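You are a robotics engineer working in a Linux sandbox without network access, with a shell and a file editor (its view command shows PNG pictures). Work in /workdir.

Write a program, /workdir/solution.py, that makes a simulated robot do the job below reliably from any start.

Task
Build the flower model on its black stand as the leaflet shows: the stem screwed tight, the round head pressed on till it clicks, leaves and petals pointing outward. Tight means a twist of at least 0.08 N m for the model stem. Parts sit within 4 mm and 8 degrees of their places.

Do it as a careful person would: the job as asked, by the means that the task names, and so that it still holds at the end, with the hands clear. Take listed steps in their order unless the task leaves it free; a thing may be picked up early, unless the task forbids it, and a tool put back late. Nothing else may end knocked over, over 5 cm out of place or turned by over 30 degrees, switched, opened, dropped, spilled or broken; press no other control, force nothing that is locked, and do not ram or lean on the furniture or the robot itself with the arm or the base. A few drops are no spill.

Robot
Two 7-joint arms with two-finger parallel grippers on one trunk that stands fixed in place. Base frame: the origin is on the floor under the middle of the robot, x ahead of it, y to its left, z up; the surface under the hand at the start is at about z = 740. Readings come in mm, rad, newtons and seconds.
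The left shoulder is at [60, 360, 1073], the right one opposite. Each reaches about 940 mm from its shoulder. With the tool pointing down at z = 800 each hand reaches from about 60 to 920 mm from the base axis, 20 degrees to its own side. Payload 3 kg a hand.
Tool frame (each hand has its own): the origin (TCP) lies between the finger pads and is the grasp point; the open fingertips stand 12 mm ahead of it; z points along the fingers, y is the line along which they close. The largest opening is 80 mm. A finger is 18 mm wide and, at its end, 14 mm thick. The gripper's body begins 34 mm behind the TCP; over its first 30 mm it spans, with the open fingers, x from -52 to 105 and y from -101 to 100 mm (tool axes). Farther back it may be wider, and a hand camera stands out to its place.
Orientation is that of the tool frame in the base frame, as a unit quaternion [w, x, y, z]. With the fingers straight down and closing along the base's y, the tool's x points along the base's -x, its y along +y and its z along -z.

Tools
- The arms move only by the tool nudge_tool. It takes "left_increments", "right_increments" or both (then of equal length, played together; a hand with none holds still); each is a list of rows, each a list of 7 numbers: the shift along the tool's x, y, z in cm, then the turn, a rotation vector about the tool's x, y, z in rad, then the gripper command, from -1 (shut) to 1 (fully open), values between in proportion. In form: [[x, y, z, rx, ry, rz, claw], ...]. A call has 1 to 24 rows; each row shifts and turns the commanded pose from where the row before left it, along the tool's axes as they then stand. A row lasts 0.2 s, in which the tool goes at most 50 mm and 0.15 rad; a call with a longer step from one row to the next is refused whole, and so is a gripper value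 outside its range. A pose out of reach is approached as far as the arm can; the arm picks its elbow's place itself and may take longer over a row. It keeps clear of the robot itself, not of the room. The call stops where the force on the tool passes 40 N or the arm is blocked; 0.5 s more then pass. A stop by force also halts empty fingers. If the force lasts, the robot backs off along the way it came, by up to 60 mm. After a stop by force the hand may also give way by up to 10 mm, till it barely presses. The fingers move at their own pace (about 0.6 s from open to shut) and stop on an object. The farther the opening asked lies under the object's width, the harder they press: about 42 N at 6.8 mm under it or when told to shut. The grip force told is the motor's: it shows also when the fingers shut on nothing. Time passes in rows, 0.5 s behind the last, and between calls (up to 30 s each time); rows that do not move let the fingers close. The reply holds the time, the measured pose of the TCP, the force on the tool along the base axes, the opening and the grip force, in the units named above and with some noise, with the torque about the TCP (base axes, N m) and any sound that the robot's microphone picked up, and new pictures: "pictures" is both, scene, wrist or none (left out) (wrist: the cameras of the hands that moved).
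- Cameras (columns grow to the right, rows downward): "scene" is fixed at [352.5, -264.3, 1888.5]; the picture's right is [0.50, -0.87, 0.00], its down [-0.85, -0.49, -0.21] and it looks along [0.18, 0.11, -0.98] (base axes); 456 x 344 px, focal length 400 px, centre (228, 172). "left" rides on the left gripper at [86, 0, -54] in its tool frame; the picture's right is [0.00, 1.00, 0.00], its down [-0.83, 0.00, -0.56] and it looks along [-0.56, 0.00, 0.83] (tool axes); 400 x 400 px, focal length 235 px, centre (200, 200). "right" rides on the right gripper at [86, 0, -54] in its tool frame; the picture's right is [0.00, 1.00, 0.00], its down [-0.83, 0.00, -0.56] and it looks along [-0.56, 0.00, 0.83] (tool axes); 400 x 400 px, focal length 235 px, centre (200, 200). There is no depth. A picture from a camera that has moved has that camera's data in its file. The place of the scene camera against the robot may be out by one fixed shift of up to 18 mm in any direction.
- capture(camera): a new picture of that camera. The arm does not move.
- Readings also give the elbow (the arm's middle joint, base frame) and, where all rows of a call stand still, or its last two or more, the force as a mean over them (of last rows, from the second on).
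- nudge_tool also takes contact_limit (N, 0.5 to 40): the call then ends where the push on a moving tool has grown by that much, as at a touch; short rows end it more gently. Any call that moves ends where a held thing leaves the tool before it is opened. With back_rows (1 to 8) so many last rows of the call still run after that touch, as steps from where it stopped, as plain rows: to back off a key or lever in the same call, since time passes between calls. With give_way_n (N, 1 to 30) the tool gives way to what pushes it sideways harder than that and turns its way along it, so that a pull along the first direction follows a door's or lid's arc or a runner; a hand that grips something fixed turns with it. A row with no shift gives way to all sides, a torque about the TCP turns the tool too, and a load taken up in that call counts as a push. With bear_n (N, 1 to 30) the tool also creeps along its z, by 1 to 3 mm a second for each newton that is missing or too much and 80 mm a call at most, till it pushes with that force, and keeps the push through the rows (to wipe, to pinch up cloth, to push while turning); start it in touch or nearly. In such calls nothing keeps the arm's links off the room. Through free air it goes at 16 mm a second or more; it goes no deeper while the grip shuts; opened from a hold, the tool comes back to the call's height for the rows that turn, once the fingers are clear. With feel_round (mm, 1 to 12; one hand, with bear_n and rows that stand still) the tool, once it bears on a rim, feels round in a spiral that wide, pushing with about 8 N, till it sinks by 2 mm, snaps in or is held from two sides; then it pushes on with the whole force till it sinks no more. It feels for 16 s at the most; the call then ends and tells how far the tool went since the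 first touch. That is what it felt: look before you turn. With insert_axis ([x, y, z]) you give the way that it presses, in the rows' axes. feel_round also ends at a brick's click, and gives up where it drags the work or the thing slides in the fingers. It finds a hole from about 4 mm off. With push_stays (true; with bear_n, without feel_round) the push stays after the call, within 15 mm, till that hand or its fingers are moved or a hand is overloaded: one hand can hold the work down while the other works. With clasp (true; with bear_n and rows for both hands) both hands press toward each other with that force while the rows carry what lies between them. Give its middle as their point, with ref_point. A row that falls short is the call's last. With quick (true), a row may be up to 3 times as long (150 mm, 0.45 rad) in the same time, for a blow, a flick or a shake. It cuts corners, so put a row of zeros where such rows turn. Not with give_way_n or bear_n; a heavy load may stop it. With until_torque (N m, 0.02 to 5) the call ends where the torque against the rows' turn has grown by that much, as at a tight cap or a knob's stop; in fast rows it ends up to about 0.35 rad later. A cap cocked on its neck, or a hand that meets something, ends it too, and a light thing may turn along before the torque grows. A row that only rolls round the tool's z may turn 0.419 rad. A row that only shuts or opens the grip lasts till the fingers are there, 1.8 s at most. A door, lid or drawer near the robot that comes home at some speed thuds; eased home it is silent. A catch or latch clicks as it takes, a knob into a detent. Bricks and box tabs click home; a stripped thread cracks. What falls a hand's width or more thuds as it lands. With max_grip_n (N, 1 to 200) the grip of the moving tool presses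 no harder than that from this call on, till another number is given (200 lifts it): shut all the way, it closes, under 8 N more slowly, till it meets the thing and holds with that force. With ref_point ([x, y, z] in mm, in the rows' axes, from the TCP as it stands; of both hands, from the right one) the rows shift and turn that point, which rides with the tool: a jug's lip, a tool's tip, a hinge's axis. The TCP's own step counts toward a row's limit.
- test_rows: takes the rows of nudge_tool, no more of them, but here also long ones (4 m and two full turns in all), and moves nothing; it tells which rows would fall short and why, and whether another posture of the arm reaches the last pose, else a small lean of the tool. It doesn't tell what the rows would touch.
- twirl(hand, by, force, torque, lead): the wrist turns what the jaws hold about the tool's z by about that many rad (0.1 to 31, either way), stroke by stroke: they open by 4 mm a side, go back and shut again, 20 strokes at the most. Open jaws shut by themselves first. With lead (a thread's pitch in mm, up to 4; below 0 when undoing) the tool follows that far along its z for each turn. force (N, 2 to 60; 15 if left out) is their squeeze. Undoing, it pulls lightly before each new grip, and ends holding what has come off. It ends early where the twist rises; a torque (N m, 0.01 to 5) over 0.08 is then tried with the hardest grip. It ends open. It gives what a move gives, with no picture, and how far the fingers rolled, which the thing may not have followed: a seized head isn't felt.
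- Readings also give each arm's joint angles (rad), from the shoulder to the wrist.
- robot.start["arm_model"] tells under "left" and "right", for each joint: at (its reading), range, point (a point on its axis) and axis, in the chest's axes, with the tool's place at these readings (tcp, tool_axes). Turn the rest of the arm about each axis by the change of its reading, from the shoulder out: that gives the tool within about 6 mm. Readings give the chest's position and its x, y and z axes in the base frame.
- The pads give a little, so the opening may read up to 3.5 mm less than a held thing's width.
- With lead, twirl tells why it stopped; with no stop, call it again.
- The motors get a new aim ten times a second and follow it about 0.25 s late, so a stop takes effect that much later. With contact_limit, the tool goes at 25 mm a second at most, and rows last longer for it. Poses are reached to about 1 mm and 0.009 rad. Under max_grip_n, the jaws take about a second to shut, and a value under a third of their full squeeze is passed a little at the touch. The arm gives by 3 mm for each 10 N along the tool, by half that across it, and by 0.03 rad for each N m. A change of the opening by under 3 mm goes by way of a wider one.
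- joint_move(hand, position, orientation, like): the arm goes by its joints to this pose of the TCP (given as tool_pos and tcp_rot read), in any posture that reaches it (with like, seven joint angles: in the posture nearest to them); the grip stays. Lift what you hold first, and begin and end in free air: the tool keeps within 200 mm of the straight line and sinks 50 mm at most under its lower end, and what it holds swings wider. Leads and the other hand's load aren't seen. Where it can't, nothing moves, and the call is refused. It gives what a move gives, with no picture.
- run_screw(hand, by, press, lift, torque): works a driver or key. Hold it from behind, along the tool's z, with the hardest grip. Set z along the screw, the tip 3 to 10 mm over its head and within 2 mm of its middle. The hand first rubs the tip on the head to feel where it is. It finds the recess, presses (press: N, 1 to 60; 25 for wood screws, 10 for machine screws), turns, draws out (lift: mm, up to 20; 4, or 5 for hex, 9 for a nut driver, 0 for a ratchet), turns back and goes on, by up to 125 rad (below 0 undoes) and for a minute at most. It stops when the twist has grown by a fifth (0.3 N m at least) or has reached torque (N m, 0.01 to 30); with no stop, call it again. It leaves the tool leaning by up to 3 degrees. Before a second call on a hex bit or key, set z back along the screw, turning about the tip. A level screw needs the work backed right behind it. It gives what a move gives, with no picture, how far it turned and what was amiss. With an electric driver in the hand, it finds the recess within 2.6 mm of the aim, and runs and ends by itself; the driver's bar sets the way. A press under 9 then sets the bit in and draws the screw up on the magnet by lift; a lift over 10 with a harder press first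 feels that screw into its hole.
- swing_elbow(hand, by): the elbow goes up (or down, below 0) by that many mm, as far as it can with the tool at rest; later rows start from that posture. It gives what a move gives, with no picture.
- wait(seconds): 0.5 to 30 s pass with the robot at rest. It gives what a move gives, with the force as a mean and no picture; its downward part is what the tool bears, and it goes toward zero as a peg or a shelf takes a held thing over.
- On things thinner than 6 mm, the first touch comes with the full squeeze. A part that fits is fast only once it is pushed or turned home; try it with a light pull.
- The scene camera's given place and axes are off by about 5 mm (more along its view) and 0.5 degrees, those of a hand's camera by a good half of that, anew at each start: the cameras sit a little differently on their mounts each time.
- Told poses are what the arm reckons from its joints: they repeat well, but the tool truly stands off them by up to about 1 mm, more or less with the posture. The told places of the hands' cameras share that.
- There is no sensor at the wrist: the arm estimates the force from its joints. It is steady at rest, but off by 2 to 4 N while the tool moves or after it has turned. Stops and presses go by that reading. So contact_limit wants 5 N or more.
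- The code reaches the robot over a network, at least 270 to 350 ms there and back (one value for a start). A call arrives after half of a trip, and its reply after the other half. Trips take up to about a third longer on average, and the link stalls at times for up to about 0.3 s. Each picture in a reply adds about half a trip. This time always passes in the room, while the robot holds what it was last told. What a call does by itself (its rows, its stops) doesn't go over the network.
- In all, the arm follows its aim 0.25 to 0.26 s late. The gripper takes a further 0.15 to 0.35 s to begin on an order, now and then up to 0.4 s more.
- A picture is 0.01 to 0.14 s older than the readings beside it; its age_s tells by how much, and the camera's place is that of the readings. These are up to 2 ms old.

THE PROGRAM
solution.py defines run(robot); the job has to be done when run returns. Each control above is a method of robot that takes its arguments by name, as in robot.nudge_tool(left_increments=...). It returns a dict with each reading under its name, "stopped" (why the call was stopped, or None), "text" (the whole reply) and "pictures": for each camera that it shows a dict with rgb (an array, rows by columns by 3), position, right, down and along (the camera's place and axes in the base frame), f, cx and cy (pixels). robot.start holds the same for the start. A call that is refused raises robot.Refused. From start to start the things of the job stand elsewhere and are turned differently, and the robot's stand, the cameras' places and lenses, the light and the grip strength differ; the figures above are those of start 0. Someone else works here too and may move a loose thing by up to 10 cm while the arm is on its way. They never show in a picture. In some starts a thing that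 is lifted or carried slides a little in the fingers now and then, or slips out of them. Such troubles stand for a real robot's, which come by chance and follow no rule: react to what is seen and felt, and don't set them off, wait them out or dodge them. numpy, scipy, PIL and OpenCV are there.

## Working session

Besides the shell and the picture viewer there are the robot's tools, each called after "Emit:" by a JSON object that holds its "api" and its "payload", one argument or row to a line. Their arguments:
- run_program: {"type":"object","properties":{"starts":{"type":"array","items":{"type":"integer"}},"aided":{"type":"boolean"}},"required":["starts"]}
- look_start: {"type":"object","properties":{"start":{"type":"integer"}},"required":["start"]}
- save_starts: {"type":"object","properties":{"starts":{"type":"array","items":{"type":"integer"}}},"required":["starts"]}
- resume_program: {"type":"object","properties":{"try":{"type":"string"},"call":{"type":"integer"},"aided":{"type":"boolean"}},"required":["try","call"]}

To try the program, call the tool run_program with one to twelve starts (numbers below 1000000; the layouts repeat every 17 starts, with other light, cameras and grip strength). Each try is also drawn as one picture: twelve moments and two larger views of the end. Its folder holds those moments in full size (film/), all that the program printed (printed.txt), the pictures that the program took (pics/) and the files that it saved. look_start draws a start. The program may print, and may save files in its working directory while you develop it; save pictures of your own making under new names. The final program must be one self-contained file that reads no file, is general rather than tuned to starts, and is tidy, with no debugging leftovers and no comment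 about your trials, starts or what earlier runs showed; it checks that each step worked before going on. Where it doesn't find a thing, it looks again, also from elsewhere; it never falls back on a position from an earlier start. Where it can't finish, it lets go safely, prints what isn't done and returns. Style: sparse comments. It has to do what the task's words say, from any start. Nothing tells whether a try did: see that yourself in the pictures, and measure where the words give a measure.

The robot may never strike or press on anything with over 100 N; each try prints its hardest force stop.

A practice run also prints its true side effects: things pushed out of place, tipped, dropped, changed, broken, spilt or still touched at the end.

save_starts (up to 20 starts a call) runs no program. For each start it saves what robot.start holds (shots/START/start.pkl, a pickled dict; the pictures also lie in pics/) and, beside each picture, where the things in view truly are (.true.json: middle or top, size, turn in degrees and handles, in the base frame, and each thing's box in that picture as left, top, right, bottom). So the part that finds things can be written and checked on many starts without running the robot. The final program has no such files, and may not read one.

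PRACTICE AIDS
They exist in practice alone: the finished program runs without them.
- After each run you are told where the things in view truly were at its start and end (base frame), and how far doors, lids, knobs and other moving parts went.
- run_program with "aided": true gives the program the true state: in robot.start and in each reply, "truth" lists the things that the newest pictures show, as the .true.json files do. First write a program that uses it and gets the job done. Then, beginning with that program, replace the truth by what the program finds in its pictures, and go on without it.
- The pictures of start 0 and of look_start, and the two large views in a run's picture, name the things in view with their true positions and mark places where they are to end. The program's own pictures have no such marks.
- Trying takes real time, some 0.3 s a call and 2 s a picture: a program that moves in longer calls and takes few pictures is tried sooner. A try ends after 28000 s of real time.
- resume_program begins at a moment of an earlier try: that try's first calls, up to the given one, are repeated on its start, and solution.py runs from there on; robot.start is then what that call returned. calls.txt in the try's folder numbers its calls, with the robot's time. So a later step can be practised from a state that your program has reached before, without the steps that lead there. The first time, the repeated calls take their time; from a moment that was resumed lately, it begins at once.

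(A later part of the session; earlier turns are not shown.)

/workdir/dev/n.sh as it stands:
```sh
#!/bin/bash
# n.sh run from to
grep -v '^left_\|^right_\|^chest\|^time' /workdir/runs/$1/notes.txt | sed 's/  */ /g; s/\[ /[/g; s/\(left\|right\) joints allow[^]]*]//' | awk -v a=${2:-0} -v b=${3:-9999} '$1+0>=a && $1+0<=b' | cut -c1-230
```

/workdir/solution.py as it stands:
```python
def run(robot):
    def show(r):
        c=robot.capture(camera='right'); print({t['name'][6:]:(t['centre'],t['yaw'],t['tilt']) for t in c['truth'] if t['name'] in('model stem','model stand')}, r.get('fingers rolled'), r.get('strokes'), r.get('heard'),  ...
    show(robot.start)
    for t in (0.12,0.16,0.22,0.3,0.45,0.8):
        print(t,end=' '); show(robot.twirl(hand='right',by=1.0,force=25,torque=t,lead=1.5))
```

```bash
        for stand in find_slabs(views, ["stand"], self.fixtures):
            self.place_model(min(stand.T, stand.T @ rz(np.pi), key=lambda T: apart(T, self.built[0].T)[1]))

    def seated(self, part, views):
        found, shown = np.sum([coloured(part, view, self.built + view.hands()) for view in views], 0)
        length, angle = misfit(part)
        note(self, "seated", part.kind, found, shown, part.match, length, angle / DEG)
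        return found > 0.6 * shown - 0.05 and length < 3.5 and angle < 8 * DEG

    def inspect(self):
        """Looks the model over from several sides and writes off the parts that are not in their seats."""
        middle = self.built[0].T[:3, 3] + UP * max(body.T[2, 3] - TABLE for body in self.built) * 0.8
        views = [self.view(hand) for hand in HANDS]
        for hand, side in zip(HANDS, (-1, 1)):
            views += self.circle(hand, middle, (15 * side, 65 * side, 115 * side), 42, 290)
        dropped_in = [body for body in self.built if body.kind not in CORE]
        if not self.gauge(views, 1, dropped_in):
            self.find_model(views)
            if not self.gauge(views, 1, dropped_in):
                raise Trouble("the stand was not found again")
        for part in [part for part in dropped_in if not self.seated(part, views)]:
            self.built.remove(part)
            if part.match > 0.6:
                self.loose.append(part)
        return views

    def resurvey(self):
        """Checks the model and finds the loose parts afresh."""
        views = self.inspect() + self.sweep()
        for body in [b for b in self.fixtures if b.kind in SLABS]:
            fit({body: FLAT}, views, self.things(), (4, 2))
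        if any(b.kind in SLABS and b.match < 0.35 for b in self.fixtures):
            self.fixtures = [b for b in self.fixtures if b.kind not in SLABS]
            self.fixtures += find_slabs(views, ["board", "rack"], self.fixtures)
        for part in self.loose:
            fit({part: spread(2, 3)}, [v for v in views if v.inside(v.project(part.middle()))], self.things(), (4, 2))
        self.loose = [part for part in self.loose if part.match > 0.7]
        self.loose += find_parts(views, self.things())
        note(self, "resurvey", [(b.kind, *b.middle().round().tolist(), round(tilt_of(b.T) / DEG), round(float(b.match), 2)) for b in self.loose[-3:]])


EOF
cat > src/i_build.py <<'EOF'
# ---------------------------------------------------------------- building

STEPS = [  # in the leaflet's order: the part, what it goes on, its seats there
    ("leaf", "stand", LEAF_SLOTS),
    ("stem", "stand", [shift(z=22)]),
    ("sepal", "stem", [shift(z=78) @ rz(FIFTH / 2)]),
    ("head", "stem", [shift(z=127)]),
    ("pod", "head", [shift()]),
    ("petal", "head", PETAL_SLOTS),
    ("stamen", "head", STAMEN_HOLES),
    ("stigma", "pod", [shift(z=40)]),
]
THREAD, PITCH = 4.5, 1.5
TRIES = 8


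class Builder(Surveyor):
    """Carries out the steps, checks each, and starts one over when it goes wrong."""

    def check_grip(self, hand, grip):
        if not -4 < self.widths[hand] - grip.width < 3:
            raise Trouble(f"the {hand} hand does not hold the part as it should")

    def grasp(self, hand, kind, grip):
        self.jaws(hand, 0)
        self.check_grip(hand, grip)
        part = Body(kind, inv(grip.T), hand=hand)
        part.grip = grip
        return part

    def let_go(self, hand, spare, back):
        self.jaws(hand, self.held.pop(hand).grip.width + spare)
        self.line(hand, self.tools[hand] @ shift(z=-back), step=15)
        self.jaws(hand, 80)

    def take(self, stop):
        hand, part, grip = stop.hand, stop.what, stop.grip
        hold, views = inv(part.T) @ stop.T, []
        self.go(hand, stop.q)
        for back in (20, 0):
            views.append(self.view(hand))
            was = part.T
            fit({part: spread(2, 2, hold)}, views, self.things(), (9, 5, 3, 2), 0.1)
            found, shown = coloured(part, views[-1], self.things() + views[-1].hands())
            good, seen = part.tally.get(views[-1], (0, 0))
            note(self, "look", found, shown, good, seen, untwist(inv(was @ hold) @ part.T @ hold) * [1, 1, 1, 57, 57, 57])
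            if found < 0.6 * shown or good < 0.4 * seen or not within(part.T @ hold, stop.T, 10, 12):
                raise Trouble(f"the {part.kind} is not where it was")
            T = part.T @ hold
            T[2, 3] += max(TABLE + 0.7 - carry(T, hand_corners(grip.width + 10))[:, 2].min(), 0)
            self.openings[hand] = grip.width + 10
            self.move(hand, T @ shift(z=-back), step=10, contact_limit=14)
        self.held[hand] = self.grasp(hand, part.kind, grip)
        self.loose.remove(part)
        self.move(hand, shift(z=50) @ self.aims[hand], step=10)
        self.check_grip(hand, grip)

    def find_in_hand(self, part, views):
        """Fits a held part to the views, also if it has slid or turned between the fingers."""
        def refined(T):
            body = Body(part.kind, T, hand=part.hand)
            for view in views:
                view.held = [body]
            fit({body: spread([3, 1, 3], [2, 6, 4], inv(T))}, views, self.things(), (9, 5, 3, 2),
                [0 if view.hand == part.hand else 1.5 for view in views])
            return body

        best = refined(part.T)
        if best.match < 0.75:
            slid = [Body(part.kind, shift(x, 0, z) @ ry(turn) @ part.T, hand=part.hand)
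                    for x, z, turn in grid([0, -5, 5], [0, 5, 10, 16, -5], [0, -0.2, 0.2, -0.45, 0.45])]
            slid.sort(key=lambda body: -sum(coloured(body, view)[0] for view in views))
            best = max([best] + [refined(body.T) for body in slid[:8]], key=lambda b: b.seen * b.match ** 3)
        for view in views:
            view.held = [part]
        note(self, "in hand", best.match, best.seen, untwist(best.T @ part.grip.T) * [1, 1, 1, 57, 57, 57])
        if best.match > 0.5:
            part.T = best.T

    def set_down(self, stop):
        hand, part = stop.hand, self.held[stop.hand]
        place = stop.T @ inv(stop.grip.T)
        self.go(hand, stop.q)
        self.find_in_hand(part, [self.view(hand)])
        T = place @ inv(part.T)
        T[2, 3] += max(TABLE + 1 - carry(T, hand_corners(stop.grip.width + 10))[:, 2].min(), 0)
        self.move(hand, shift(z=45) @ T)
        self.move(hand, shift(z=15) @ T, step=10, contact_limit=14)
        self.line(hand, T, step=3, contact_limit=9)
        self.loose.append(Body(part.kind, place))
        self.let_go(hand, 10, HOVER)
        fit({self.loose[-1]: spread(4, 5)}, [self.view(hand)], self.things(), (12, 8, 5, 3, 2), 0)

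    def hand_over(self, given, taken):
        giver, taker = given.hand, taken.hand
        part, hold = self.held[giver], given.grip.T @ inv(given.T) @ taken.T
        self.go(giver, given.q)
        self.go(taker, taken.q, False)
        views = [self.view(giver)]
        for back in (20, 0):
            views.append(self.view(taker))
            self.find_in_hand(part, views)
            fit({part: spread(2, 2, inv(part.T))}, views, self.things(), (6, 3, 2), [1.5, 0.1, 0.1][:len(views)])
            T = part.at(self.tools) @ hold
            note(self, "pass look", part.match, part.seen, untwist(part.T @ given.grip.T) * [1, 1, 1, 57, 57, 57])
            if part.match < 0.45 or hands_gap(inv(self.tools[giver]) @ T, given.grip.width, taken.grip.width) < 0:
                raise Trouble(f"the {part.kind} has shifted in the fingers")
            self.openings[taker] = taken.grip.width + 10
            self.move(taker, T @ shift(z=-back), step=10, contact_limit=14)
        self.held[taker] = self.grasp(taker, part.kind, taken.grip)
        self.let_go(giver, 10, HOVER)
        self.check_grip(taker, taken.grip)

    def watch(self, stop):
        """Puts the free hand where its camera sees the seat from another side."""
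        hand, free, (base, seat) = stop.hand, OTHER[stop.hand], stop.what
        part, room, middle = self.held[hand], self.room(), (base.T @ seat)[:3, 3] + 10 * UP
        T = shift(z=ENTRY[part.kind] + 4) @ stop.T
        ray = unit(middle - (T @ CAMERA)[:3, 3])
        path = [self.arms[hand].follow([P], self.wall, self.joints[hand]) for P in (stop.T, stop.T @ shift(z=-45))]
        limbs = [self.limb(hand)] + [self.limb(hand, found[0][0]) for found in path]

        def worth(q):
            limb = self.limb(free, q)
            if min(room.hand_gap(limb[0], 80), room.link_gap(limb[1]), *[arm_gap(limb, l) - 15 for l in limbs]) < 25:
                return -1
            view = View(self.robot.start["pictures"][free], self.lenses[free], {hand: T, free: limb[0]}, self.widths, free)
            drawn = {body: Drawn(body, view) for body in [part] + self.built + view.hands()}
            shown = []
            for body in (part, base):
                uv = drawn[body].outline(view, [d for b, d in drawn.items() if b is not body], 3)[2]
                shown.append(np.tanh(np.exp(-norm(uv - view.project(middle)) / 40).sum() / 15))
            crossing = np.cross(ray, unit(middle - view.camera()[:3, 3]))
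            return norm(crossing * [0.5, 0.5, 1.3]) * np.sqrt(np.prod(shown))

        options = [(1.2 * worth(self.joints[free]), self.joints[free])]
        for heading, dip, far in grid(np.arange(-150, 151, 30) * DEG, [28 * DEG, 42 * DEG], [230, 290]):
            eye = middle - far * (rz(heading) @ ry(dip))[:3, 0]
            found = self.arms[free].follow([sight(eye, heading, dip + 4 * DEG)], self.wall)
            if found:
                options.append((worth(found[0][0]) - 0.08 * found[1], found[0][0]))
        for value, q in sorted(options, key=COST)[:-4:-1]:
            note(self, "watch", value, options[0][0])
            if value > -0.5:
                with suppress(Trouble):
                    return self.go(free, q, False)
        self.park(free)

    def measure(self, hand):
        """Finds the held part and the model with both cameras."""
        part, views = self.held[hand], [self.view(hand), self.view(OTHER[hand])]
        self.check_grip(hand, part.grip)
        self.find_in_hand(part, views)
        if not self.gauge(views, [0, 1.5]):
            self.find_model(views)
            raise Trouble("the stand is not where it was")
        note(self, "measure", [np.ravel(list(b.tally.values())).tolist() for b in [part] + [b for b in self.built if b.kind in CORE]], "grip", untwist(part.T @ part.grip.T) * [1, 1, 1, 57, 57, 57])
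        if part.match < 0.45:
            raise Trouble(f"the {part.kind} is not seen in the fingers")

    def push_home(self, hand, height):
        """Presses the held part into its seat, feeling for the way in; height tells how far it is above it."""
        kind = self.held[hand].kind
        self.press(hand, 5 if kind == "stem" else 7)
        note(self, "pressed", height())
        if height() > ENTRY[kind] - 4:
            self.press(hand, 8, feel_round=3)
            note(self, "felt", height(), brief(self.reply))
        if kind == "head":
            for force in (12, 18, 25):
                if self.reply.get("heard") or height() > 8:
                    break
                self.press(hand, force)
                note(self, "pressed", force, height(), brief(self.reply))
            return height() < (3 if self.reply.get("heard") else 1.2)
        home = 2.2 + THREAD * (kind == "stem")
        if home < height() < ENTRY[kind] - 2:
            self.press(hand, 14)
            note(self, "pressed hard", height())
        return height() < home

    def screw(self, hand, grip):
        """Turns the stem, held from straight above, till the twist shows it tight."""
        stem = self.held[hand].at(self.tools)
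        if not within(stem @ grip.T, self.tools[hand], 2.5, 3):
            self.line(hand, self.tools[hand])
            self.jaws(hand, grip.width + 8)
            self.move(hand, stem @ grip.T, step=3, contact_limit=10)
            self.grasp(hand, "stem", grip)
            self.press(hand, 5)
        for by, torque in ((25, 0.16), (12, 0.13), (12, 0.1)):
            self.call("twirl", hand=hand, by=by, force=25, torque=torque, lead=PITCH)
            self.aims[hand] = self.tools[hand]
            note(self, "twirl", brief(self.reply))
            if "torque asked" in (self.reply["stopped"] or ""):
                return True
        return False

    def mount(self, stop):
        hand, part, (base, seat) = stop.hand, self.held[stop.hand], stop.what
        spun, entry = inv(base.T) @ stop.T @ inv(stop.grip.T), ENTRY[part.kind]

        def aim(above):
            return base.T @ spun @ shift(z=above) @ inv(part.T)

        def height():
            return (inv(base.T @ spun) @ part.at(self.tools))[2, 3]

        def line_up(above):
            self.measure(hand)
            note(self, "off", untwist(inv(base.T @ spun) @ part.at(self.tools)) * [1, 1, 1, 57, 57, 57], "gap", self.room().hand_gap(aim(0), self.widths[hand]))
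            if not within(aim(0), stop.T, 15, 15) or self.room().hand_gap(aim(0), self.widths[hand]) < -1.5:
                raise Trouble(f"the {part.kind} has shifted in the fingers")
            self.move(hand, aim(max(height(), above)))
            self.move(hand, aim(above), step=10, contact_limit=12)

        self.go(hand, stop.q)
        self.watch(stop)
        line_up(entry + 5)
        for _ in range(3):
            line_up(entry + 2)
            note(self, "lined", untwist(inv(base.T @ spun) @ part.at(self.tools)) * [1, 1, 1, 57, 57, 57])
            self.line(hand, aim(0), step=3, contact_limit=7)
            note(self, "down", untwist(inv(base.T @ spun) @ part.at(self.tools)) * [1, 1, 1, 57, 57, 57])
            if self.push_home(hand, height):
                self.measure(hand)
                if height() < 3 + THREAD * (part.kind == "stem"):
                    break
            self.line(hand, self.tools[hand])
            self.move(hand, shift(z=max(entry + 5 - height(), 4)) @ self.tools[hand], step=4, contact_limit=14)
            self.aims[hand] = self.tools[hand]
        else:
            raise Trouble(f"the {part.kind} does not go in")
        if part.kind == "stem":
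            self.tight = self.screw(hand, grips("stem")[0])
        else:
            self.line(hand, self.tools[hand])
        placed = Body(part.kind, base.T @ seat @ ry(3 * DEG * (part.kind in BLADED)))
        placed.base, placed.seat = base, seat
        self.built.append(placed)
        self.let_go(hand, 7, 45)
        views = [self.view(hand), self.view(OTHER[hand])]
        if not self.gauge(views, [0, 1.5], [placed] * (part.kind not in CORE)) or not self.seated(placed, views):
            raise Trouble(f"the {part.kind} does not sit right")

    def get_clear(self):
        """Backs both hands off after a trouble; a part that is still in the fingers stays there."""
        for hand in sorted(HANDS, key=lambda h: h in self.held):
            if self.widths[hand] < 1.5:
                self.held.pop(hand, None)
            part, hemmed_in = self.held.get(hand), self.gap(hand, self.joints[hand], self.room()) < 20
            if part:
                if hemmed_in:
                    self.line(hand, self.tools[hand])
                    self.line(hand, shift(z=50) @ self.tools[hand], step=10, contact_limit=14)
                self.find_in_hand(part, [self.view(hand)])
                final = part.grip.final and -4 < self.widths[hand] - part.grip.width < 3
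                part.grip = Grip(inv(part.T), part.grip.width if final else self.widths[hand], part.grip.cost + 3, final)
            elif self.openings[hand] < 80:
                self.jaws(hand, max(self.openings[hand], self.widths[hand] + 7 * (not self.openings[hand])))
                self.line(hand, self.tools[hand] @ shift(z=-HOVER * hemmed_in), step=15)
                self.jaws(hand, 80)

    def open_steps(self):
        steps = [(kind, on, [s for s in seats if not any(b.seat is s for b in self.built)]) for kind, on, seats in STEPS]
        return [step for step in steps if step[2]]

    def advance(self, shunned):
        """Fits the next part or lays it better; the stops that it tries are added to shunned."""
        kind, on, seats = self.open_steps()[0]
        base = next(body for body in self.built if body.kind == on)
        if any(part.kind != kind for part in self.held.values()):
            self.empty_hands()
        seats = sorted(seats, key=lambda seat: -(base.T @ seat)[0, 3])[:1]
        stops = Planner(self, kind, shunned).plan(base, seats)
        if not stops:
            raise Trouble(f"no {kind} was found that the hands can fit")
        note(self, "PLAN", kind, [(s.hand, round(float(s.cost), 1), round(lean_of(s.T) / DEG)) for s in stops], "" if stops[-1].what else "LAY")
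        shunned += stops
        first, *passing, last = stops
        if not self.held:
            self.take(first)
        if passing:
            self.hand_over(*passing)
        if last.what:
            self.mount(last)
        else:
            self.set_down(last)
            shunned.pop()

    def empty_hands(self):
        for part in list(self.held.values()):
            stops = Planner(self, part.kind).setting_down()[1]
            if not stops:
                raise Trouble(f"there is no place to set the {part.kind} down")
            self.set_down(stops[-1])

    def build(self):
        """Works till the model is whole and has been looked over, or one step has failed too often."""
        tries, most, shunned, troubled = 0, 0, [], False
        while tries < TRIES:
            tries += 1
            try:
                if troubled:
                    self.get_clear()
                if not self.built:
                    self.survey()
                elif troubled:
                    self.resurvey()
                troubled = False
                if self.open_steps():
                    self.advance(shunned)
                if not self.open_steps():
                    self.inspect()
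                    if not self.open_steps():
                        return
                    raise Trouble("a part has come out of its seat")
            except (Trouble, self.robot.Refused) as trouble:
                print("Trouble:", trouble)
                note(self, "TROUBLE", trouble)
                troubled = True
            if len(self.built) > most:
                tries, most, shunned = 0, len(self.built), []

    def finish(self):
        """Lets go of what is still held, takes the hands clear and tells what is not done."""
        for step in (self.get_clear, self.empty_hands, *[lambda h=hand: self.go(h, self.home(h)) for hand in HANDS]):
            with suppress(Trouble, self.robot.Refused):
                step()
        undone = [f"{len(seats)} x {kind} not fitted" for kind, _, seats in self.open_steps()]
        undone += ["the stem is not screwed tight"] * (not self.tight)
        print("Not done: " + ", ".join(undone) if undone else "The flower model is built.")

    tight = False


EOF
cat > dev/rec.py <<'EOF'
import pickle, time, traceback
np.set_printoptions(precision=2, suppress=True, linewidth=200)
def _w(t):
    with open('notes.txt','a') as f: f.write(t+'\n')
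class Rec:
    def __init__(s, robot):
        s._r = robot; s.start = robot.start; s.Refused = robot.Refused; s.log = [('start', {}, robot.start)]; s.states = []
    def __getattr__(s, name):
        def f(**k):
            try: r = getattr(s._r, name)(**k)
            except s.Refused as e:
                s.log.append((name, k, str(e))); _w('%d REFUSED %s %s'%(len(s.log) - 1, name, e)); raise
            s.log.append((name, k, r))
            if r.get('stopped'): _w('%d STOP %s'%(len(s.log) - 1, r['stopped'][:200]))
            if r.get('heard'): _w('%d SOUND %s'%(len(s.log) - 1, r['heard']))
            return r
        return f
    def save(s): pickle.dump(s.log, open('log.pkl', 'wb')); pickle.dump(s.states, open('states.pkl', 'wb'))
def state_of(d):
    S=[s for _,_,ss in STEPS for s in ss]
    f=lambda L:[(b.kind,b.T.tolist(),b.hand,b.base.kind if b.base else None,next((i for i,s in enumerate(S) if s is b.seat),None),b.grip and (b.grip.T.tolist(),*map(float,b.grip[1:]))) for b in L]
    return dict(fixtures=f(d.fixtures),loose=f(d.loose),built=f(d.built),held=f(d.held.values()),wall=float(d.wall),tight=getattr(d,'tight',False),openings={h:float(x) for h,x in d.openings.items()},lenses={h:(l.gain.tolist(),l.T.tolist()) for h,l in d.lenses.items()})
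def restore(d,S):
    seats=[s for _,_,ss in STEPS for s in ss]
    def f(L):
        o=[]
        for k,T,h,*m in L:
            b=Body(k,np.array(T),hand=h); o.append(b)
            if m:
                b.base=next((x for x in o if x.kind==m[0]),None); b.seat=None if m[1] is None else seats[m[1]]; b.grip=m[2] and Grip(np.array(m[2][0]),*m[2][1:])
        return o
    d.fixtures,d.loose,d.built=f(S['fixtures']),f(S['loose']),f(S['built']); d.held={b.hand:b for b in f(S['held'])}; d.wall=S['wall']; d.openings=dict(S['openings']); d.tight=S.get('tight',False)
    for h,(g,T) in S['lenses'].items(): d.lenses[h].gain=np.float32(g); d.lenses[h].T=np.array(T)
def note(d,*what):
    n=len(d.robot.log)-1; text=' '.join('%.2f'%w if isinstance(w,(float,np.floating)) else str(w) for w in what)
    d.robot.states.append((n,text,state_of(d))); _w('%d %.0fs %s'%(n,d.reply['time'],text))
def brief(r):
    return ' / '.join(l for l in r['text'].split('\n') if not l.startswith(('left_','right_','time','chest')))[:300]
EOF
cat > tmp/run_dev.py <<'EOF'
def run(robot):
    robot=Rec(robot); d=Builder(robot); t=time.time()
    try: d.build(); d.finish()
    except Exception: print(traceback.format_exc()[-700:])
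    robot.save(); print('real %.0f cpu %.0f'%(time.time()-t,time.process_time()))
EOF
cat > dev/dry.py <<'EOF'
import sys; sys.path.insert(0,'dev')
from lib import *
def dry(run,only=None):
    d=offline(run,cls=Builder); out=[]; n=0
    while d.open_steps():
        kind,on,seats=d.open_steps()[0]; base=next(b for b in d.built if b.kind==on)
        seats = sorted(seats, key=lambda seat: -(base.T @ seat)[0, 3])[:1]
        t=time.time(); st=Planner(d,kind).plan(base,seats); n+=1; seat=seats[0]
        if not st or n>3: out.append('%s NO PLAN %.0fs'%(kind,time.time()-t))
        else:
            out.append('%s %s%s %.0fs'%(kind[:3],','.join('%s%.1f/%d'%(s.hand[0],s.cost,lean_of(s.T)/DEG) for s in st),'' if st[-1].what else ' LAY',time.time()-t))
            d.loose.remove(st[0].what)
            if not st[-1].what: d.loose.append(Body(kind,st[-1].T@inv(st[-1].grip.T))); continue
            seat=st[-1].what[1]
        b=Body(kind,base.T@seat@ry(4*DEG*(kind in BLADED))); b.base,b.seat=base,seat; d.built.append(b); n=0
    print(run,' | '.join(out))
if __name__=='__main__':
    for r in sys.argv[1:]: dry(r)
EOF
(python dev/dry.py 006_start19 & python dev/dry.py 007_start32; wait)
```

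```text
007_start32 lea l0.1/17,l0.1/10 1s | lea l0.4/17,l0.1/9 1s | ste l0.0/0,l0.0/0 1s | sep r0.1/20,r0.0/0 0s | hea r0.0/0,r0.0/0 0s | pod r0.0/1,r0.0/0 1s | pet r0.3/27,r0.1/10 2s | pet l0.8/27,l1.0/10 3s | pet l1.8/22,l2.3/14 2s | pet l1.0/22,l1.2/21 LAY 7s | pet l0.9/38,l0.3/0 2s | pet r4.2/25,r2.1/14 2s | sta r0.0/0,r0.0/0 3s | sta r0.0/0,r0.0/0 2s | sta r0.0/0,r0.0/0 2s | sta r0.0/0,r0.0/0 1s | sta r0.0/0,r0.0/0 1s | sti r3.9/28,r2.7/58 1s
006_start19 lea l0.4/2,l0.7/29 1s | lea l3.6/29,l0.3/0 0s | ste r0.0/0,r1.7/0 1s | sep r0.9/15,r0.9/14 0s | hea r0.9/19,r1.0/19 0s | pod l0.2/20,l0.2/20 1s | pet r0.2/17,r0.3/19 3s | pet r1.1/12,r2.3/14 2s | pet l0.1/7,l0.2/18 LAY 3s | pet r1.4/48,r2.8/9 2s | pet l0.3/7,l0.2/8 LAY 5s | pet r0.8/38,r1.2/0 2s | pet r1.1/2,r0.5/1 LAY 4s | pet r0.7/38,r0.8/0 1s | sta r0.2/20,r0.2/19 1s | sta r0.2/20,r0.3/19 1s | sta r0.2/20,r0.2/19 1s | sta r0.2/20,r0.2/19 1s | sta r0.0/1,r0.7/0 1s | sti r3.3/27,r2.9/58 7s
```

```bash
cd /workdir && (cat src/*.py dev/rec.py tmp/run_dev.py) > solution.py && python -c "import solution"
```

```text
(no output)
```

Emit:
{"api": "run_program", "payload": {
  "starts": [34,35,36,38,41]
}}

```text
start 34: the program ran to its end; ended at 660 s after 377 calls; force stops 0; side effects: none; picture: runs/009_start34/film.png
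truly, at the start (base frame, mm): model stand middle [609.0, -90.0, 757.0], turned -90.0 degrees; model leaf middle [736.0, 378.0, 743.0], turned -97.0 degrees; sepal ring middle [717.0, -401.0, 766.0], turned 0.0 degrees; seed pod middle [612.0, -492.0, 778.0], turned -27.0 degrees; model petal middle [387.0, 90.0, 744.0], turned 80.0 degrees; model petal middle [774.0, -15.0, 744.0], turned -91.0 degrees; model petal middle [452.0, -41.0, 744.0], turned -129.0 degrees; model petal middle [515.0, 95.0, 753.0], turned 53.0 degrees; model petal middle [771.0, 66.0, 744.0], turned 177.0 degrees; model stamen middle [591.0, -245.0, 787.0], turned -100.0 degrees; model stamen middle [583.0, -288.0, 787.0], turned -100.0 degrees; model stamen middle [575.0, -332.0, 787.0], turned -101.0 degrees; model stamen middle [567.0, -375.0, 787.0], turned -101.0 degrees; model stamen middle [559.0, -418.0, 787.0], turned -101.0 degrees; model stigma middle [685.0, -567.0, 748.0], turned -61.0 degrees; model stem middle [802.0, -310.0, 750.0], turned 45.0 degrees
truly, at the end (base frame, mm): model stand middle [610.0, -90.0, 757.0], turned -90.0 degrees; model leaf middle [610.0, 3.0, 777.0], turned 90.0 degrees; model leaf middle [610.0, -183.0, 777.0], turned -90.0 degrees; sepal ring middle [717.0, -401.0, 766.0], turned 0.0 degrees; seed pod middle [612.0, -492.0, 778.0], turned -27.0 degrees; model petal middle [387.0, 90.0, 744.0], turned 80.0 degrees; model petal middle [774.0, -15.0, 744.0], turned -91.0 degrees; model petal middle [452.0, -41.0, 744.0], turned -129.0 degrees; model petal middle [515.0, 95.0, 753.0], turned 53.0 degrees; model petal middle [771.0, 66.0, 744.0], turned 177.0 degrees; model stamen middle [591.0, -245.0, 787.0], turned -100.0 degrees; model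 stamen middle [583.0, -288.0, 787.0], turned -100.0 degrees; model stamen middle [575.0, -332.0, 787.0], turned -101.0 degrees; model stamen middle [567.0, -375.0, 787.0], turned -101.0 degrees; model stamen middle [559.0, -418.0, 787.0], turned -101.0 degrees; model stigma middle [685.0, -567.0, 748.0], turned -61.0 degrees
Trouble: the leaf does not sit right
Trouble: no stem was found that the hands can fit
Trouble: no stem was found that the hands can fit
Trouble: no stem was found that the hands can fit
Trouble: no stem was found that the hands can fit
Trouble: no stem was found that the hands can fit
Trouble: no stem was found that the hands can fit
Trouble: no stem was found that the hands can fit
Trouble: no stem was found that the hands can fit
Not done: 1 x stem not fitted, 1 x sepal not fitted, 1 x head not fitted, 1 x pod not fitted, 5 x petal not fitted, 5 x stamen not fitted, 1 x stigma not fitted, the stem is not screwed tight
real 675 cpu 77

start 35: the program ran to its end; ended at 971 s after 541 calls; force stops 0; side effects: none; picture: runs/009_start35/film.png
truly, at the start (base frame, mm): model stand middle [577.0, -83.0, 757.0], turned -68.0 degrees; model leaf middle [803.0, 341.0, 743.0], turned -110.0 degrees; model leaf middle [750.0, 215.0, 771.0], turned 0.0 degrees; sepal ring middle [764.0, -289.0, 765.0], turned 28.0 degrees; seed pod middle [708.0, -180.0, 760.0], turned 118.0 degrees; model petal middle [476.0, 395.0, 744.0], turned 19.0 degrees; model petal middle [623.0, 245.0, 780.0], turned 0.0 degrees; model petal middle [733.0, 27.0, 744.0], turned -103.0 degrees; model petal middle [477.0, 130.0, 744.0], turned 26.0 degrees; model petal middle [825.0, -12.0, 744.0], turned 101.0 degrees; model stamen middle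 [587.0, -277.0, 787.0], turned -83.0 degrees; model stamen middle [592.0, -320.0, 787.0], turned -83.0 degrees; model stamen middle [598.0, -364.0, 787.0], turned -83.0 degrees; model stamen middle [604.0, -408.0, 787.0], turned -83.0 degrees; model stamen middle [609.0, -451.0, 787.0], turned -83.0 degrees; model stigma middle [486.0, -327.0, 748.0], turned 38.0 degrees
truly, at the end (base frame, mm): model stand middle [577.0, -83.0, 757.0], turned -68.0 degrees; model leaf middle [543.0, 3.0, 777.0], turned 112.0 degrees; model leaf middle [612.0, -169.0, 777.0], turned -68.0 degrees; sepal ring middle [576.0, -88.0, 850.0], turned 78.0 degrees; seed pod middle [578.0, -83.0, 909.0], turned -125.0 degrees; model petal middle [605.0, -152.0, 911.0], turned -68.0 degrees; model petal middle [652.0, -77.0, 911.0], turned 4.0 degrees; model petal middle [520.0, -131.0, 911.0], turned -140.0 degrees; model petal middle [595.0, -10.0, 911.0], turned 76.0 degrees; model petal middle [514.0, -43.0, 911.0], turned 148.0 degrees; model stamen middle [587.0, -277.0, 787.0], turned -83.0 degrees; model stamen middle [597.0, -95.0, 919.0], turned -108.0 degrees; model stamen middle [598.0, -364.0, 787.0], turned -83.0 degrees; model stamen middle [604.0, -408.0, 787.0], turned -83.0 degrees; model stamen middle [609.0, -451.0, 787.0], turned -83.0 degrees; model stigma middle [486.0, -327.0, 748.0], turned 38.0 degrees
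Trouble: the stamen does not sit right
Trouble: no leaf was found that the hands can fit
Trouble: no leaf was found that the hands can fit
Trouble: the stand was not found again
Trouble: the stand was not found again
st(inv(prior[thing]) @ thing.T) for thing in errors])
                                     ~~~~~~~^^^^^^^^^^^^^^^^^^^^^^^^^^^^^
  File "solution.py", line 81, in untwist
    return np.r_[T[:3, 3], rotvec(T)]
                           ~~~~~~^^^
  File "solution.py", line 41, in rotvec
    return Rotation.from_matrix(R[:3, :3]).as_rotvec()
           ~~~~~~~~~~~~~~~~~~~~^^^^^^^^^^^
  File "scipy/spatial/transform/_rotation.pyx", line 1143, in scipy.spatial.transform._rotation.Rotation.from_matrix
ValueError: Non-positive determinant (left-handed or null coordinate frame) in rotation matrix 0: [[ 1.01e+11 -1.46e+11 -1.22e+10]
 [-1.46e+11  2.10e+11  1.75e+10]
 [-1.22e+10  1.75e+10  1.46e+09]].

real 1142 cpu 118

start 36: the program ran to its end; ended at 1063 s after 583 calls; force stops 0; side effects: none; picture: runs/009_start36/film.png
truly, at the start (base frame, mm): model stand middle [782.0, -17.0, 757.0], turned 0.0 degrees; model leaf middle [846.0, 370.0, 743.0], turned 69.0 degrees; model leaf middle [838.0, 116.0, 743.0], turned 94.0 degrees; sepal ring middle [853.0, -360.0, 766.0], turned 148.0 degrees; seed pod middle [531.0, -193.0, 760.0], turned 154.0 degrees; model petal middle [574.0, 270.0, 753.0], turned -27.0 degrees; model petal middle [505.0, -40.0, 744.0], turned -22.0 degrees; model petal middle [574.0, 406.0, 744.0], turned 73.0 degrees; model petal middle [646.0, 128.0, 753.0], turned -5.0 degrees; model petal middle [738.0, -138.0, 744.0], turned 0.0 degrees; model stamen middle [693.0, -302.0, 787.0], turned -95.0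 degrees; model stamen middle [689.0, -346.0, 787.0], turned -95.0 degrees; model stamen middle [685.0, -390.0, 787.0], turned -95.0 degrees; model stamen middle [681.0, -434.0, 787.0], turned -95.0 degrees; model stamen middle [677.0, -477.0, 787.0], turned -95.0 degrees; model stigma middle [445.0, -228.0, 748.0], turned 42.0 degrees
truly, at the end (base frame, mm): model stand middle [780.0, -18.0, 757.0], turned -1.0 degrees; model leaf middle [873.0, -19.0, 777.0], turned -1.0 degrees; model leaf middle [688.0, -17.0, 777.0], turned 179.0 degrees; sepal ring middle [784.0, -20.0, 850.0], turned 143.0 degrees; seed pod middle [781.0, -18.0, 909.0], turned 175.0 degrees; model petal middle [425.0, 86.0, 744.0], turned -60.0 degrees; model petal middle [855.0, -18.0, 911.0], turned 0.0 degrees; model petal middle [803.0, 53.0, 911.0], turned 72.0 degrees; model petal middle [738.0, -138.0, 744.0], turned 0.0 degrees; model stamen middle [693.0, -302.0, 787.0], turned -95.0 degrees; model stamen middle [689.0, -346.0, 787.0], turned -95.0 degrees; model stamen middle [685.0, -390.0, 787.0], turned -95.0 degrees; model stamen middle [681.0, -434.0, 787.0], turned -95.0 degrees; model stamen middle [677.0, -477.0, 787.0], turned -95.0 degrees; model stigma middle [445.0, -228.0, 748.0], turned 42.0 degrees; model stem middle [780.0, -18.0, 818.0], turned 177.0 degrees
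Trouble: the leaf is not where it was
Trouble: the leaf is not where it was
Trouble: the right hand does not hold the part as it should
Trouble: no petal was found that the hands can fit
Trouble: no petal was found that the hands can fit
Not done: 3 x petal not fitted, 5 x stamen not fitted, 1 x stigma not fitted
real 1171 cpu 100

start 38: the program ran to its end; ended at 917 s after 478 calls; force stops 0; side effects: flower stamen3 is still touched; picture: runs/009_start38/film.png
truly, at the start (base frame, mm): model stand middle [695.0, -12.0, 757.0], turned -174.0 degrees; model leaf middle [819.0, 327.0, 743.0], turned -26.0 degrees; model leaf middle [440.0, -57.0, 743.0], turned 159.0 degrees; sepal ring middle [716.0, -297.0, 766.0], turned 40.0 degrees; seed pod middle [824.0, -263.0, 760.0], turned 177.0 degrees; model petal middle [571.0, 333.0, 753.0], turned -92.0 degrees; model petal middle [623.0, 245.0, 780.0], turned 0.0 degrees; model petal middle [411.0, 67.0, 744.0], turned 107.0 degrees; model petal middle [795.0, 139.0, 744.0], turned -54.0 degrees; model petal middle [801.0, -149.0, 744.0], turned -91.0 degrees; model stamen middle [577.0, -281.0, 787.0], turned -92.0 degrees; model stamen middle [575.0, -325.0, 787.0], turned -92.0 degrees; model stamen middle [574.0, -369.0, 787.0], turned -92.0 degrees; model stamen middle [573.0, -413.0, 787.0], turned -92.0 degrees; model stamen middle [572.0, -457.0, 787.0], turned -92.0 degrees; model stigma middle [458.0, -325.0, 748.0], turned -98.0 degrees
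truly, at the end (base frame, mm): model stand middle [695.0, -12.0, 757.0], turned -174.0 degrees; model leaf middle [603.0, -22.0, 777.0], turned -174.0 degrees; model leaf middle [787.0, -2.0, 777.0], turned 6.0 degrees; sepal ring middle [691.0, -15.0, 850.0], turned 41.0 degrees; seed pod middle [695.0, -11.0, 909.0], turned -173.0 degrees; model petal middle [752.0, 37.0, 911.0], turned 40.0 degrees; model petal middle [758.0, -51.0, 911.0], turned -32.0 degrees; model petal middle [677.0, -84.0, 911.0], turned -104.0 degrees; model petal middle [620.0, -16.0, 911.0], turned -176.0 degrees; model petal middle [667.0, 58.0, 911.0], turned 112.0 degrees; model stamen middle [577.0, -281.0, 787.0], turned -92.0 degrees; model stamen middle [575.0, -325.0, 787.0], turned -92.0 degrees; model stamen middle [574.0, -369.0, 787.0], turned -92.0 degrees; model stamen middle [339.0, -400.0, 1038.0], turned -125.0 degrees; model stamen middle [572.0, -457.0, 787.0], turned -92.0 degrees; model stigma middle [458.0, -325.0, 748.0], turned -98.0 degrees
Trouble: the right arm finds no clear way
Trouble: the right arm finds no clear way
Trouble: there is no place to set the stamen down
Trouble: the stand was not found again
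Trouble: the stand was not found again
te([untwist(inv(prior[thing]) @ thing.T) for thing in errors])
                                     ~~~~~~~^^^^^^^^^^^^^^^^^^^^^^^^^^^^^
  File "solution.py", line 81, in untwist
    return np.r_[T[:3, 3], rotvec(T)]
                           ~~~~~~^^^
  File "solution.py", line 41, in rotvec
    return Rotation.from_matrix(R[:3, :3]).as_rotvec()
           ~~~~~~~~~~~~~~~~~~~~^^^^^^^^^^^
  File "scipy/spatial/transform/_rotation.pyx", line 1143, in scipy.spatial.transform._rotation.Rotation.from_matrix
ValueError: Non-positive determinant (left-handed or null coordinate frame) in rotation matrix 0: [[1.58e+36 3.29e+35 1.54e+35]
 [3.29e+35 6.83e+34 3.20e+34]
 [1.54e+35 3.20e+34 1.50e+34]].

real 1159 cpu 94

start 41: the program ran to its end; ended at 1082 s after 576 calls; force stops 3, the hardest at 45 N; side effects: flower ovary is still touched; picture: runs/009_start41/film.png
truly, at the start (base frame, mm): model stand middle [583.0, -72.0, 757.0], turned -101.0 degrees; model leaf middle [738.0, 378.0, 743.0], turned -70.0 degrees; model leaf middle [842.0, 222.0, 743.0], turned 34.0 degrees; sepal ring middle [684.0, -274.0, 762.0], turned 65.0 degrees; seed pod middle [541.0, -237.0, 760.0], turned 178.0 degrees; model petal middle [556.0, 405.0, 753.0], turned -118.0 degrees; model petal middle [578.0, 286.0, 780.0], turned 2.0 degrees; model petal middle [396.0, 47.0, 744.0], turned 154.0 degrees; model petal middle [548.0, 209.0, 753.0], turned -6.0 degrees; model petal middle [734.0, -28.0, 744.0], turned 119.0 degrees; model stamen middle [504.0, -279.0, 787.0], turned -89.0 degrees; model stamen middle [505.0, -323.0, 787.0], turned -89.0 degrees; model stamen middle [506.0, -367.0, 787.0], turned -89.0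 degrees; model stamen middle [506.0, -411.0, 787.0], turned -89.0 degrees; model stamen middle [507.0, -455.0, 787.0], turned -89.0 degrees; model stigma middle [634.0, -575.0, 748.0], turned 62.0 degrees
truly, at the end (base frame, mm): model stand middle [583.0, -72.0, 757.0], turned -101.0 degrees; model leaf middle [601.0, 19.0, 777.0], turned 79.0 degrees; model leaf middle [565.0, -162.0, 777.0], turned -101.0 degrees; sepal ring middle [588.0, -72.0, 850.0], turned 177.0 degrees; seed pod middle [340.0, -400.0, 1066.0], turned 33.0 degrees; model petal middle [636.0, -125.0, 911.0], turned -45.0 degrees; model petal middle [650.0, -38.0, 911.0], turned 27.0 degrees; model petal middle [572.0, 2.0, 911.0], turned 99.0 degrees; model petal middle [542.0, -18.0, 786.0], turned -64.0 degrees; model petal middle [734.0, -28.0, 744.0], turned 119.0 degrees; model stamen middle [504.0, -279.0, 787.0], turned -89.0 degrees; model stamen middle [505.0, -323.0, 787.0], turned -89.0 degrees; model stamen middle [506.0, -367.0, 787.0], turned -89.0 degrees; model stamen middle [506.0, -411.0, 787.0], turned -89.0 degrees; model stamen middle [507.0, -455.0, 787.0], turned -89.0 degrees; model stigma middle [634.0, -575.0, 748.0], turned 62.0 degrees
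Trouble: the pod is not where it was
Trouble: the pod is not where it was
Trouble: no petal was found that the hands can fit
Trouble: the pod is not where it was
Trouble: the stand is not where it was
Trouble: the stand was not found again
Trouble: the stand was not found again
]) @ thing.T) for thing in errors])
                                     ~~~~~~~^^^^^^^^^^^^^^^^^^^^^^^^^^^^^
  File "solution.py", line 81, in untwist
    return np.r_[T[:3, 3], rotvec(T)]
                           ~~~~~~^^^
  File "solution.py", line 41, in rotvec
    return Rotation.from_matrix(R[:3, :3]).as_rotvec()
           ~~~~~~~~~~~~~~~~~~~~^^^^^^^^^^^
  File "scipy/spatial/transform/_rotation.pyx", line 1143, in scipy.spatial.transform._rotation.Rotation.from_matrix
ValueError: Non-positive determinant (left-handed or null coordinate frame) in rotation matrix 0: [[46732130.46  5760741.45   -20414.75]
 [ 5760741.45   710135.44    -2516.56]
 [  -20414.75    -2516.56        8.92]].

real 1316 cpu 127
```

```bash
cd /workdir && cat > dev/t.sh <<'EOF'
#!/bin/bash
# t.sh run [lines before] [max troubles]
/workdir/dev/n.sh $1 | grep -m ${3:-3} -B ${2:-4} TROUBLE
EOF
chmod +x dev/t.sh; for s in 34 35 36 38 41; do echo "== $s"; dev/t.sh 009_start$s 4 3 | cut -c1-200; done
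```

```text
== 34
59 129s pressed 1.31
61 129s in hand 0.51 245 [0.84 0.02 -3.1 -0.36 0.96 0.39]
61 129s measure [[28, 120, 84, 106], [523, 647, 121, 122]] grip [-0.21 -0.18 -2.93 -1.06 1.61 -0.2 ]
67 136s seated leaf 1.06 1.91 0.71 2.15 5.50
67 136s TROUBLE the leaf does not sit right
--
121 228s pressed 0.02
123 228s in hand 0.73 360 [-0.63 0.35 -0.45 0.02 -0.08 -0.15]
123 228s measure [[261, 360], [203, 231, 11, 11]] grip [-0.63 0.35 -0.45 0.03 -0.09 -0.15]
129 236s seated leaf 0.71 0.93 0.90 0.85 3.86
129 236s TROUBLE no stem was found that the hands can fit
145 265s seated leaf 5.18 6.21 0.85 1.80 4.82
145 265s seated leaf 5.81 6.66 0.88 1.60 4.82
163 291s resurvey [('stamen', 568.0, -375.0, 786.0, 1, 0.64), ('stamen', 575.0, -332.0, 788.0, 0, 0.63), ('stamen', 583.0, -289.0, 787.0, 1, 0.71)]
163 291s TROUBLE no stem was found that the hands can fit
== 35
428 770s pressed 0.28
430 770s in hand 0.63 143 [-0.83 -0.32 2.15 0.37 0.11 1.77]
430 770s measure [[78, 97, 16, 47], [105, 110, 174, 177], [11, 11, 26, 34], [121, 140, 31, 39]] grip [-0.63 -0.34 2.03 0.34 0.27 1.86]
436 777s seated stamen 1.38 2.00 0.73 1.81 21.36
436 777s TROUBLE the stamen does not sit right
--
453 809s seated petal 7.12 7.37 0.83 2.97 2.88
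453 809s seated petal 7.13 7.43 0.74 5.74 3.43
453 809s seated stamen 5.50 8.00 0.73 5.75 29.82
473 836s resurvey [('petal', 513.0, -43.0, 913.0, 22, 0.71), ('stamen', 596.0, -95.0, 920.0, 21, 0.71), ('stamen', 609.0, -451.0, 786.0, 1, 0.69)]
473 836s TROUBLE no leaf was found that the hands can fit
489 872s seated leaf 4.36 4.97 0.73 6.29 7.16
489 872s seated sepal 1.01 1.72 0.45 11.70 6.04
489 872s seated petal 5.52 5.93 0.67 13.44 4.85
507 897s resurvey [('stamen', 597.0, -95.0, 920.0, 21, 0.73), ('stamen', 609.0, -451.0, 787.0, 0, 0.74), ('leaf', 545.0, 5.0, 778.0, 31, 0.73)]
507 897s TROUBLE no leaf was found that the hands can fit
== 36
40 92s calibrated 
40 92s PLAN leaf [('left', 0.4, 3), ('left', 0.8, 30)] 
42 102s look 0.82 1.00 158 173 [1.18 0.31 1.14 1.28 0.33 0.29]
44 105s look 0.40 0.90 112 170 [0.12 -0.21 -0.02 -0.07 0. -0.04]
44 105s TROUBLE the leaf is not where it was
79 158s resurvey [('stamen', 689.0, -347.0, 787.0, 1, 0.79), ('stamen', 693.0, -303.0, 787.0, 1, 0.74), ('stigma', 445.0, -228.0, 746.0, 86, 0.94)]
79 158s PLAN leaf [('left', 0.3, 2), ('left', 0.7, 30)] 
81 166s look 0.83 1.00 162 173 [0.31 -0.32 0.76 0.23 -0.01 -0.23]
83 168s look 0.40 0.91 111 170 [0.16 0.15 -0.43 -0.01 0.16 0.08]
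83 168s TROUBLE the leaf is not where it was
--
232 482s seated sepal 1.34 1.80 0.95 0.94 0.25
232 482s PLAN head [('right', 0.9, 19), ('right', 1.0, 20)] 
234 487s look 0.99 1.00 330 333 [0.05 0.29 0.64 -0.1 -0.07 -0.34]
236 490s look 0.98 1.00 404 417 [0.16 0.11 0.08 0.12 -0.04 0.09]
239 496s TROUBLE the right hand does not hold the part as it should
== 38
299 585s seated petal 1.76 1.84 0.87 1.19 2.98
299 585s PLAN petal [('right', 1.8, 32), ('right', 1.3, 6)] 
301 591s look 1.00 1.00 234 270 [-2.07 1.54 0.23 0.28 -0.15 0.25]
303 594s look 1.00 1.00 271 387 [0.78 -0.22 0.1 0.13 0.1 -0.02]
307 604s TROUBLE the right arm finds no clear way
--
399 761s seated petal 0.90 0.95 0.96 2.52 3.20
399 761s PLAN stamen [('right', 0.0, 0), ('right', 0.0, 3)] 
401 767s look 0.96 1.00 73 75 [-0.71 0.43 1.44 -0.17 -0.46 -0.17]
403 770s look 0.95 1.00 114 116 [1.07 -0.1 -1.54 0.03 -0.49 0.03]
407 781s TROUBLE the right arm finds no clear way
--
424 811s seated petal 5.17 5.57 0.79 2.46 3.11
424 811s seated petal 4.40 4.73 0.83 3.00 2.73
424 811s seated petal 4.99 5.68 0.52 3.93 1.66
442 838s resurvey [('stamen', 572.0, -457.0, 786.0, 0, 0.83), ('stamen', 575.0, -325.0, 787.0, 0, 0.8), ('stamen', 577.0, -281.0, 787.0, 0, 0.69)]
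442 838s TROUBLE there is no place to set the stamen down
== 41
188 397s seated head 1.73 1.97 0.96 0.97 0.20
188 397s PLAN pod [('left', 1.0, 1), ('left', 0.0, 0)] 
192 410s look 0.53 0.68 63 69 [-0.44 0.09 -0.58 0.23 0.11 -0.05]
194 413s look 0.11 0.21 59 61 [0.05 -0.16 -0.05 -0.01 -0.08 0.36]
194 413s TROUBLE the pod is not where it was
--
233 472s resurvey [('stamen', 504.0, -279.0, 787.0, 0, 0.69), ('stamen', 505.0, -323.0, 787.0, 1, 0.7), ('stamen', 507.0, -455.0, 787.0, 0, 0.86)]
233 472s PLAN pod [('right', 1.9, 1), ('right', 0.0, 0)] 
236 486s look 0.51 0.66 63 67 [0.24 -0.59 0.58 0.11 0.28 -0.33]
238 489s look 0.05 0.16 47 51 [0.34 0.18 -0.37 -0.12 0.02 -0.08]
238 489s TROUBLE the pod is not where it was
--
413 785s pressed 0.92
415 785s in hand 0.82 170 [2.31 0.08 -1.79 0.07 -0.09 0.13]
415 785s measure [[59, 61, 78, 105], [179, 179, 182, 183], [15, 21], [241, 264, 51, 58]] grip [1.45 0.07 -1.76 -0.07 0.63 0.05]
421 791s seated petal 1.76 1.84 0.88 0.87 3.51
421 791s TROUBLE no petal was found that the hands can fit
```

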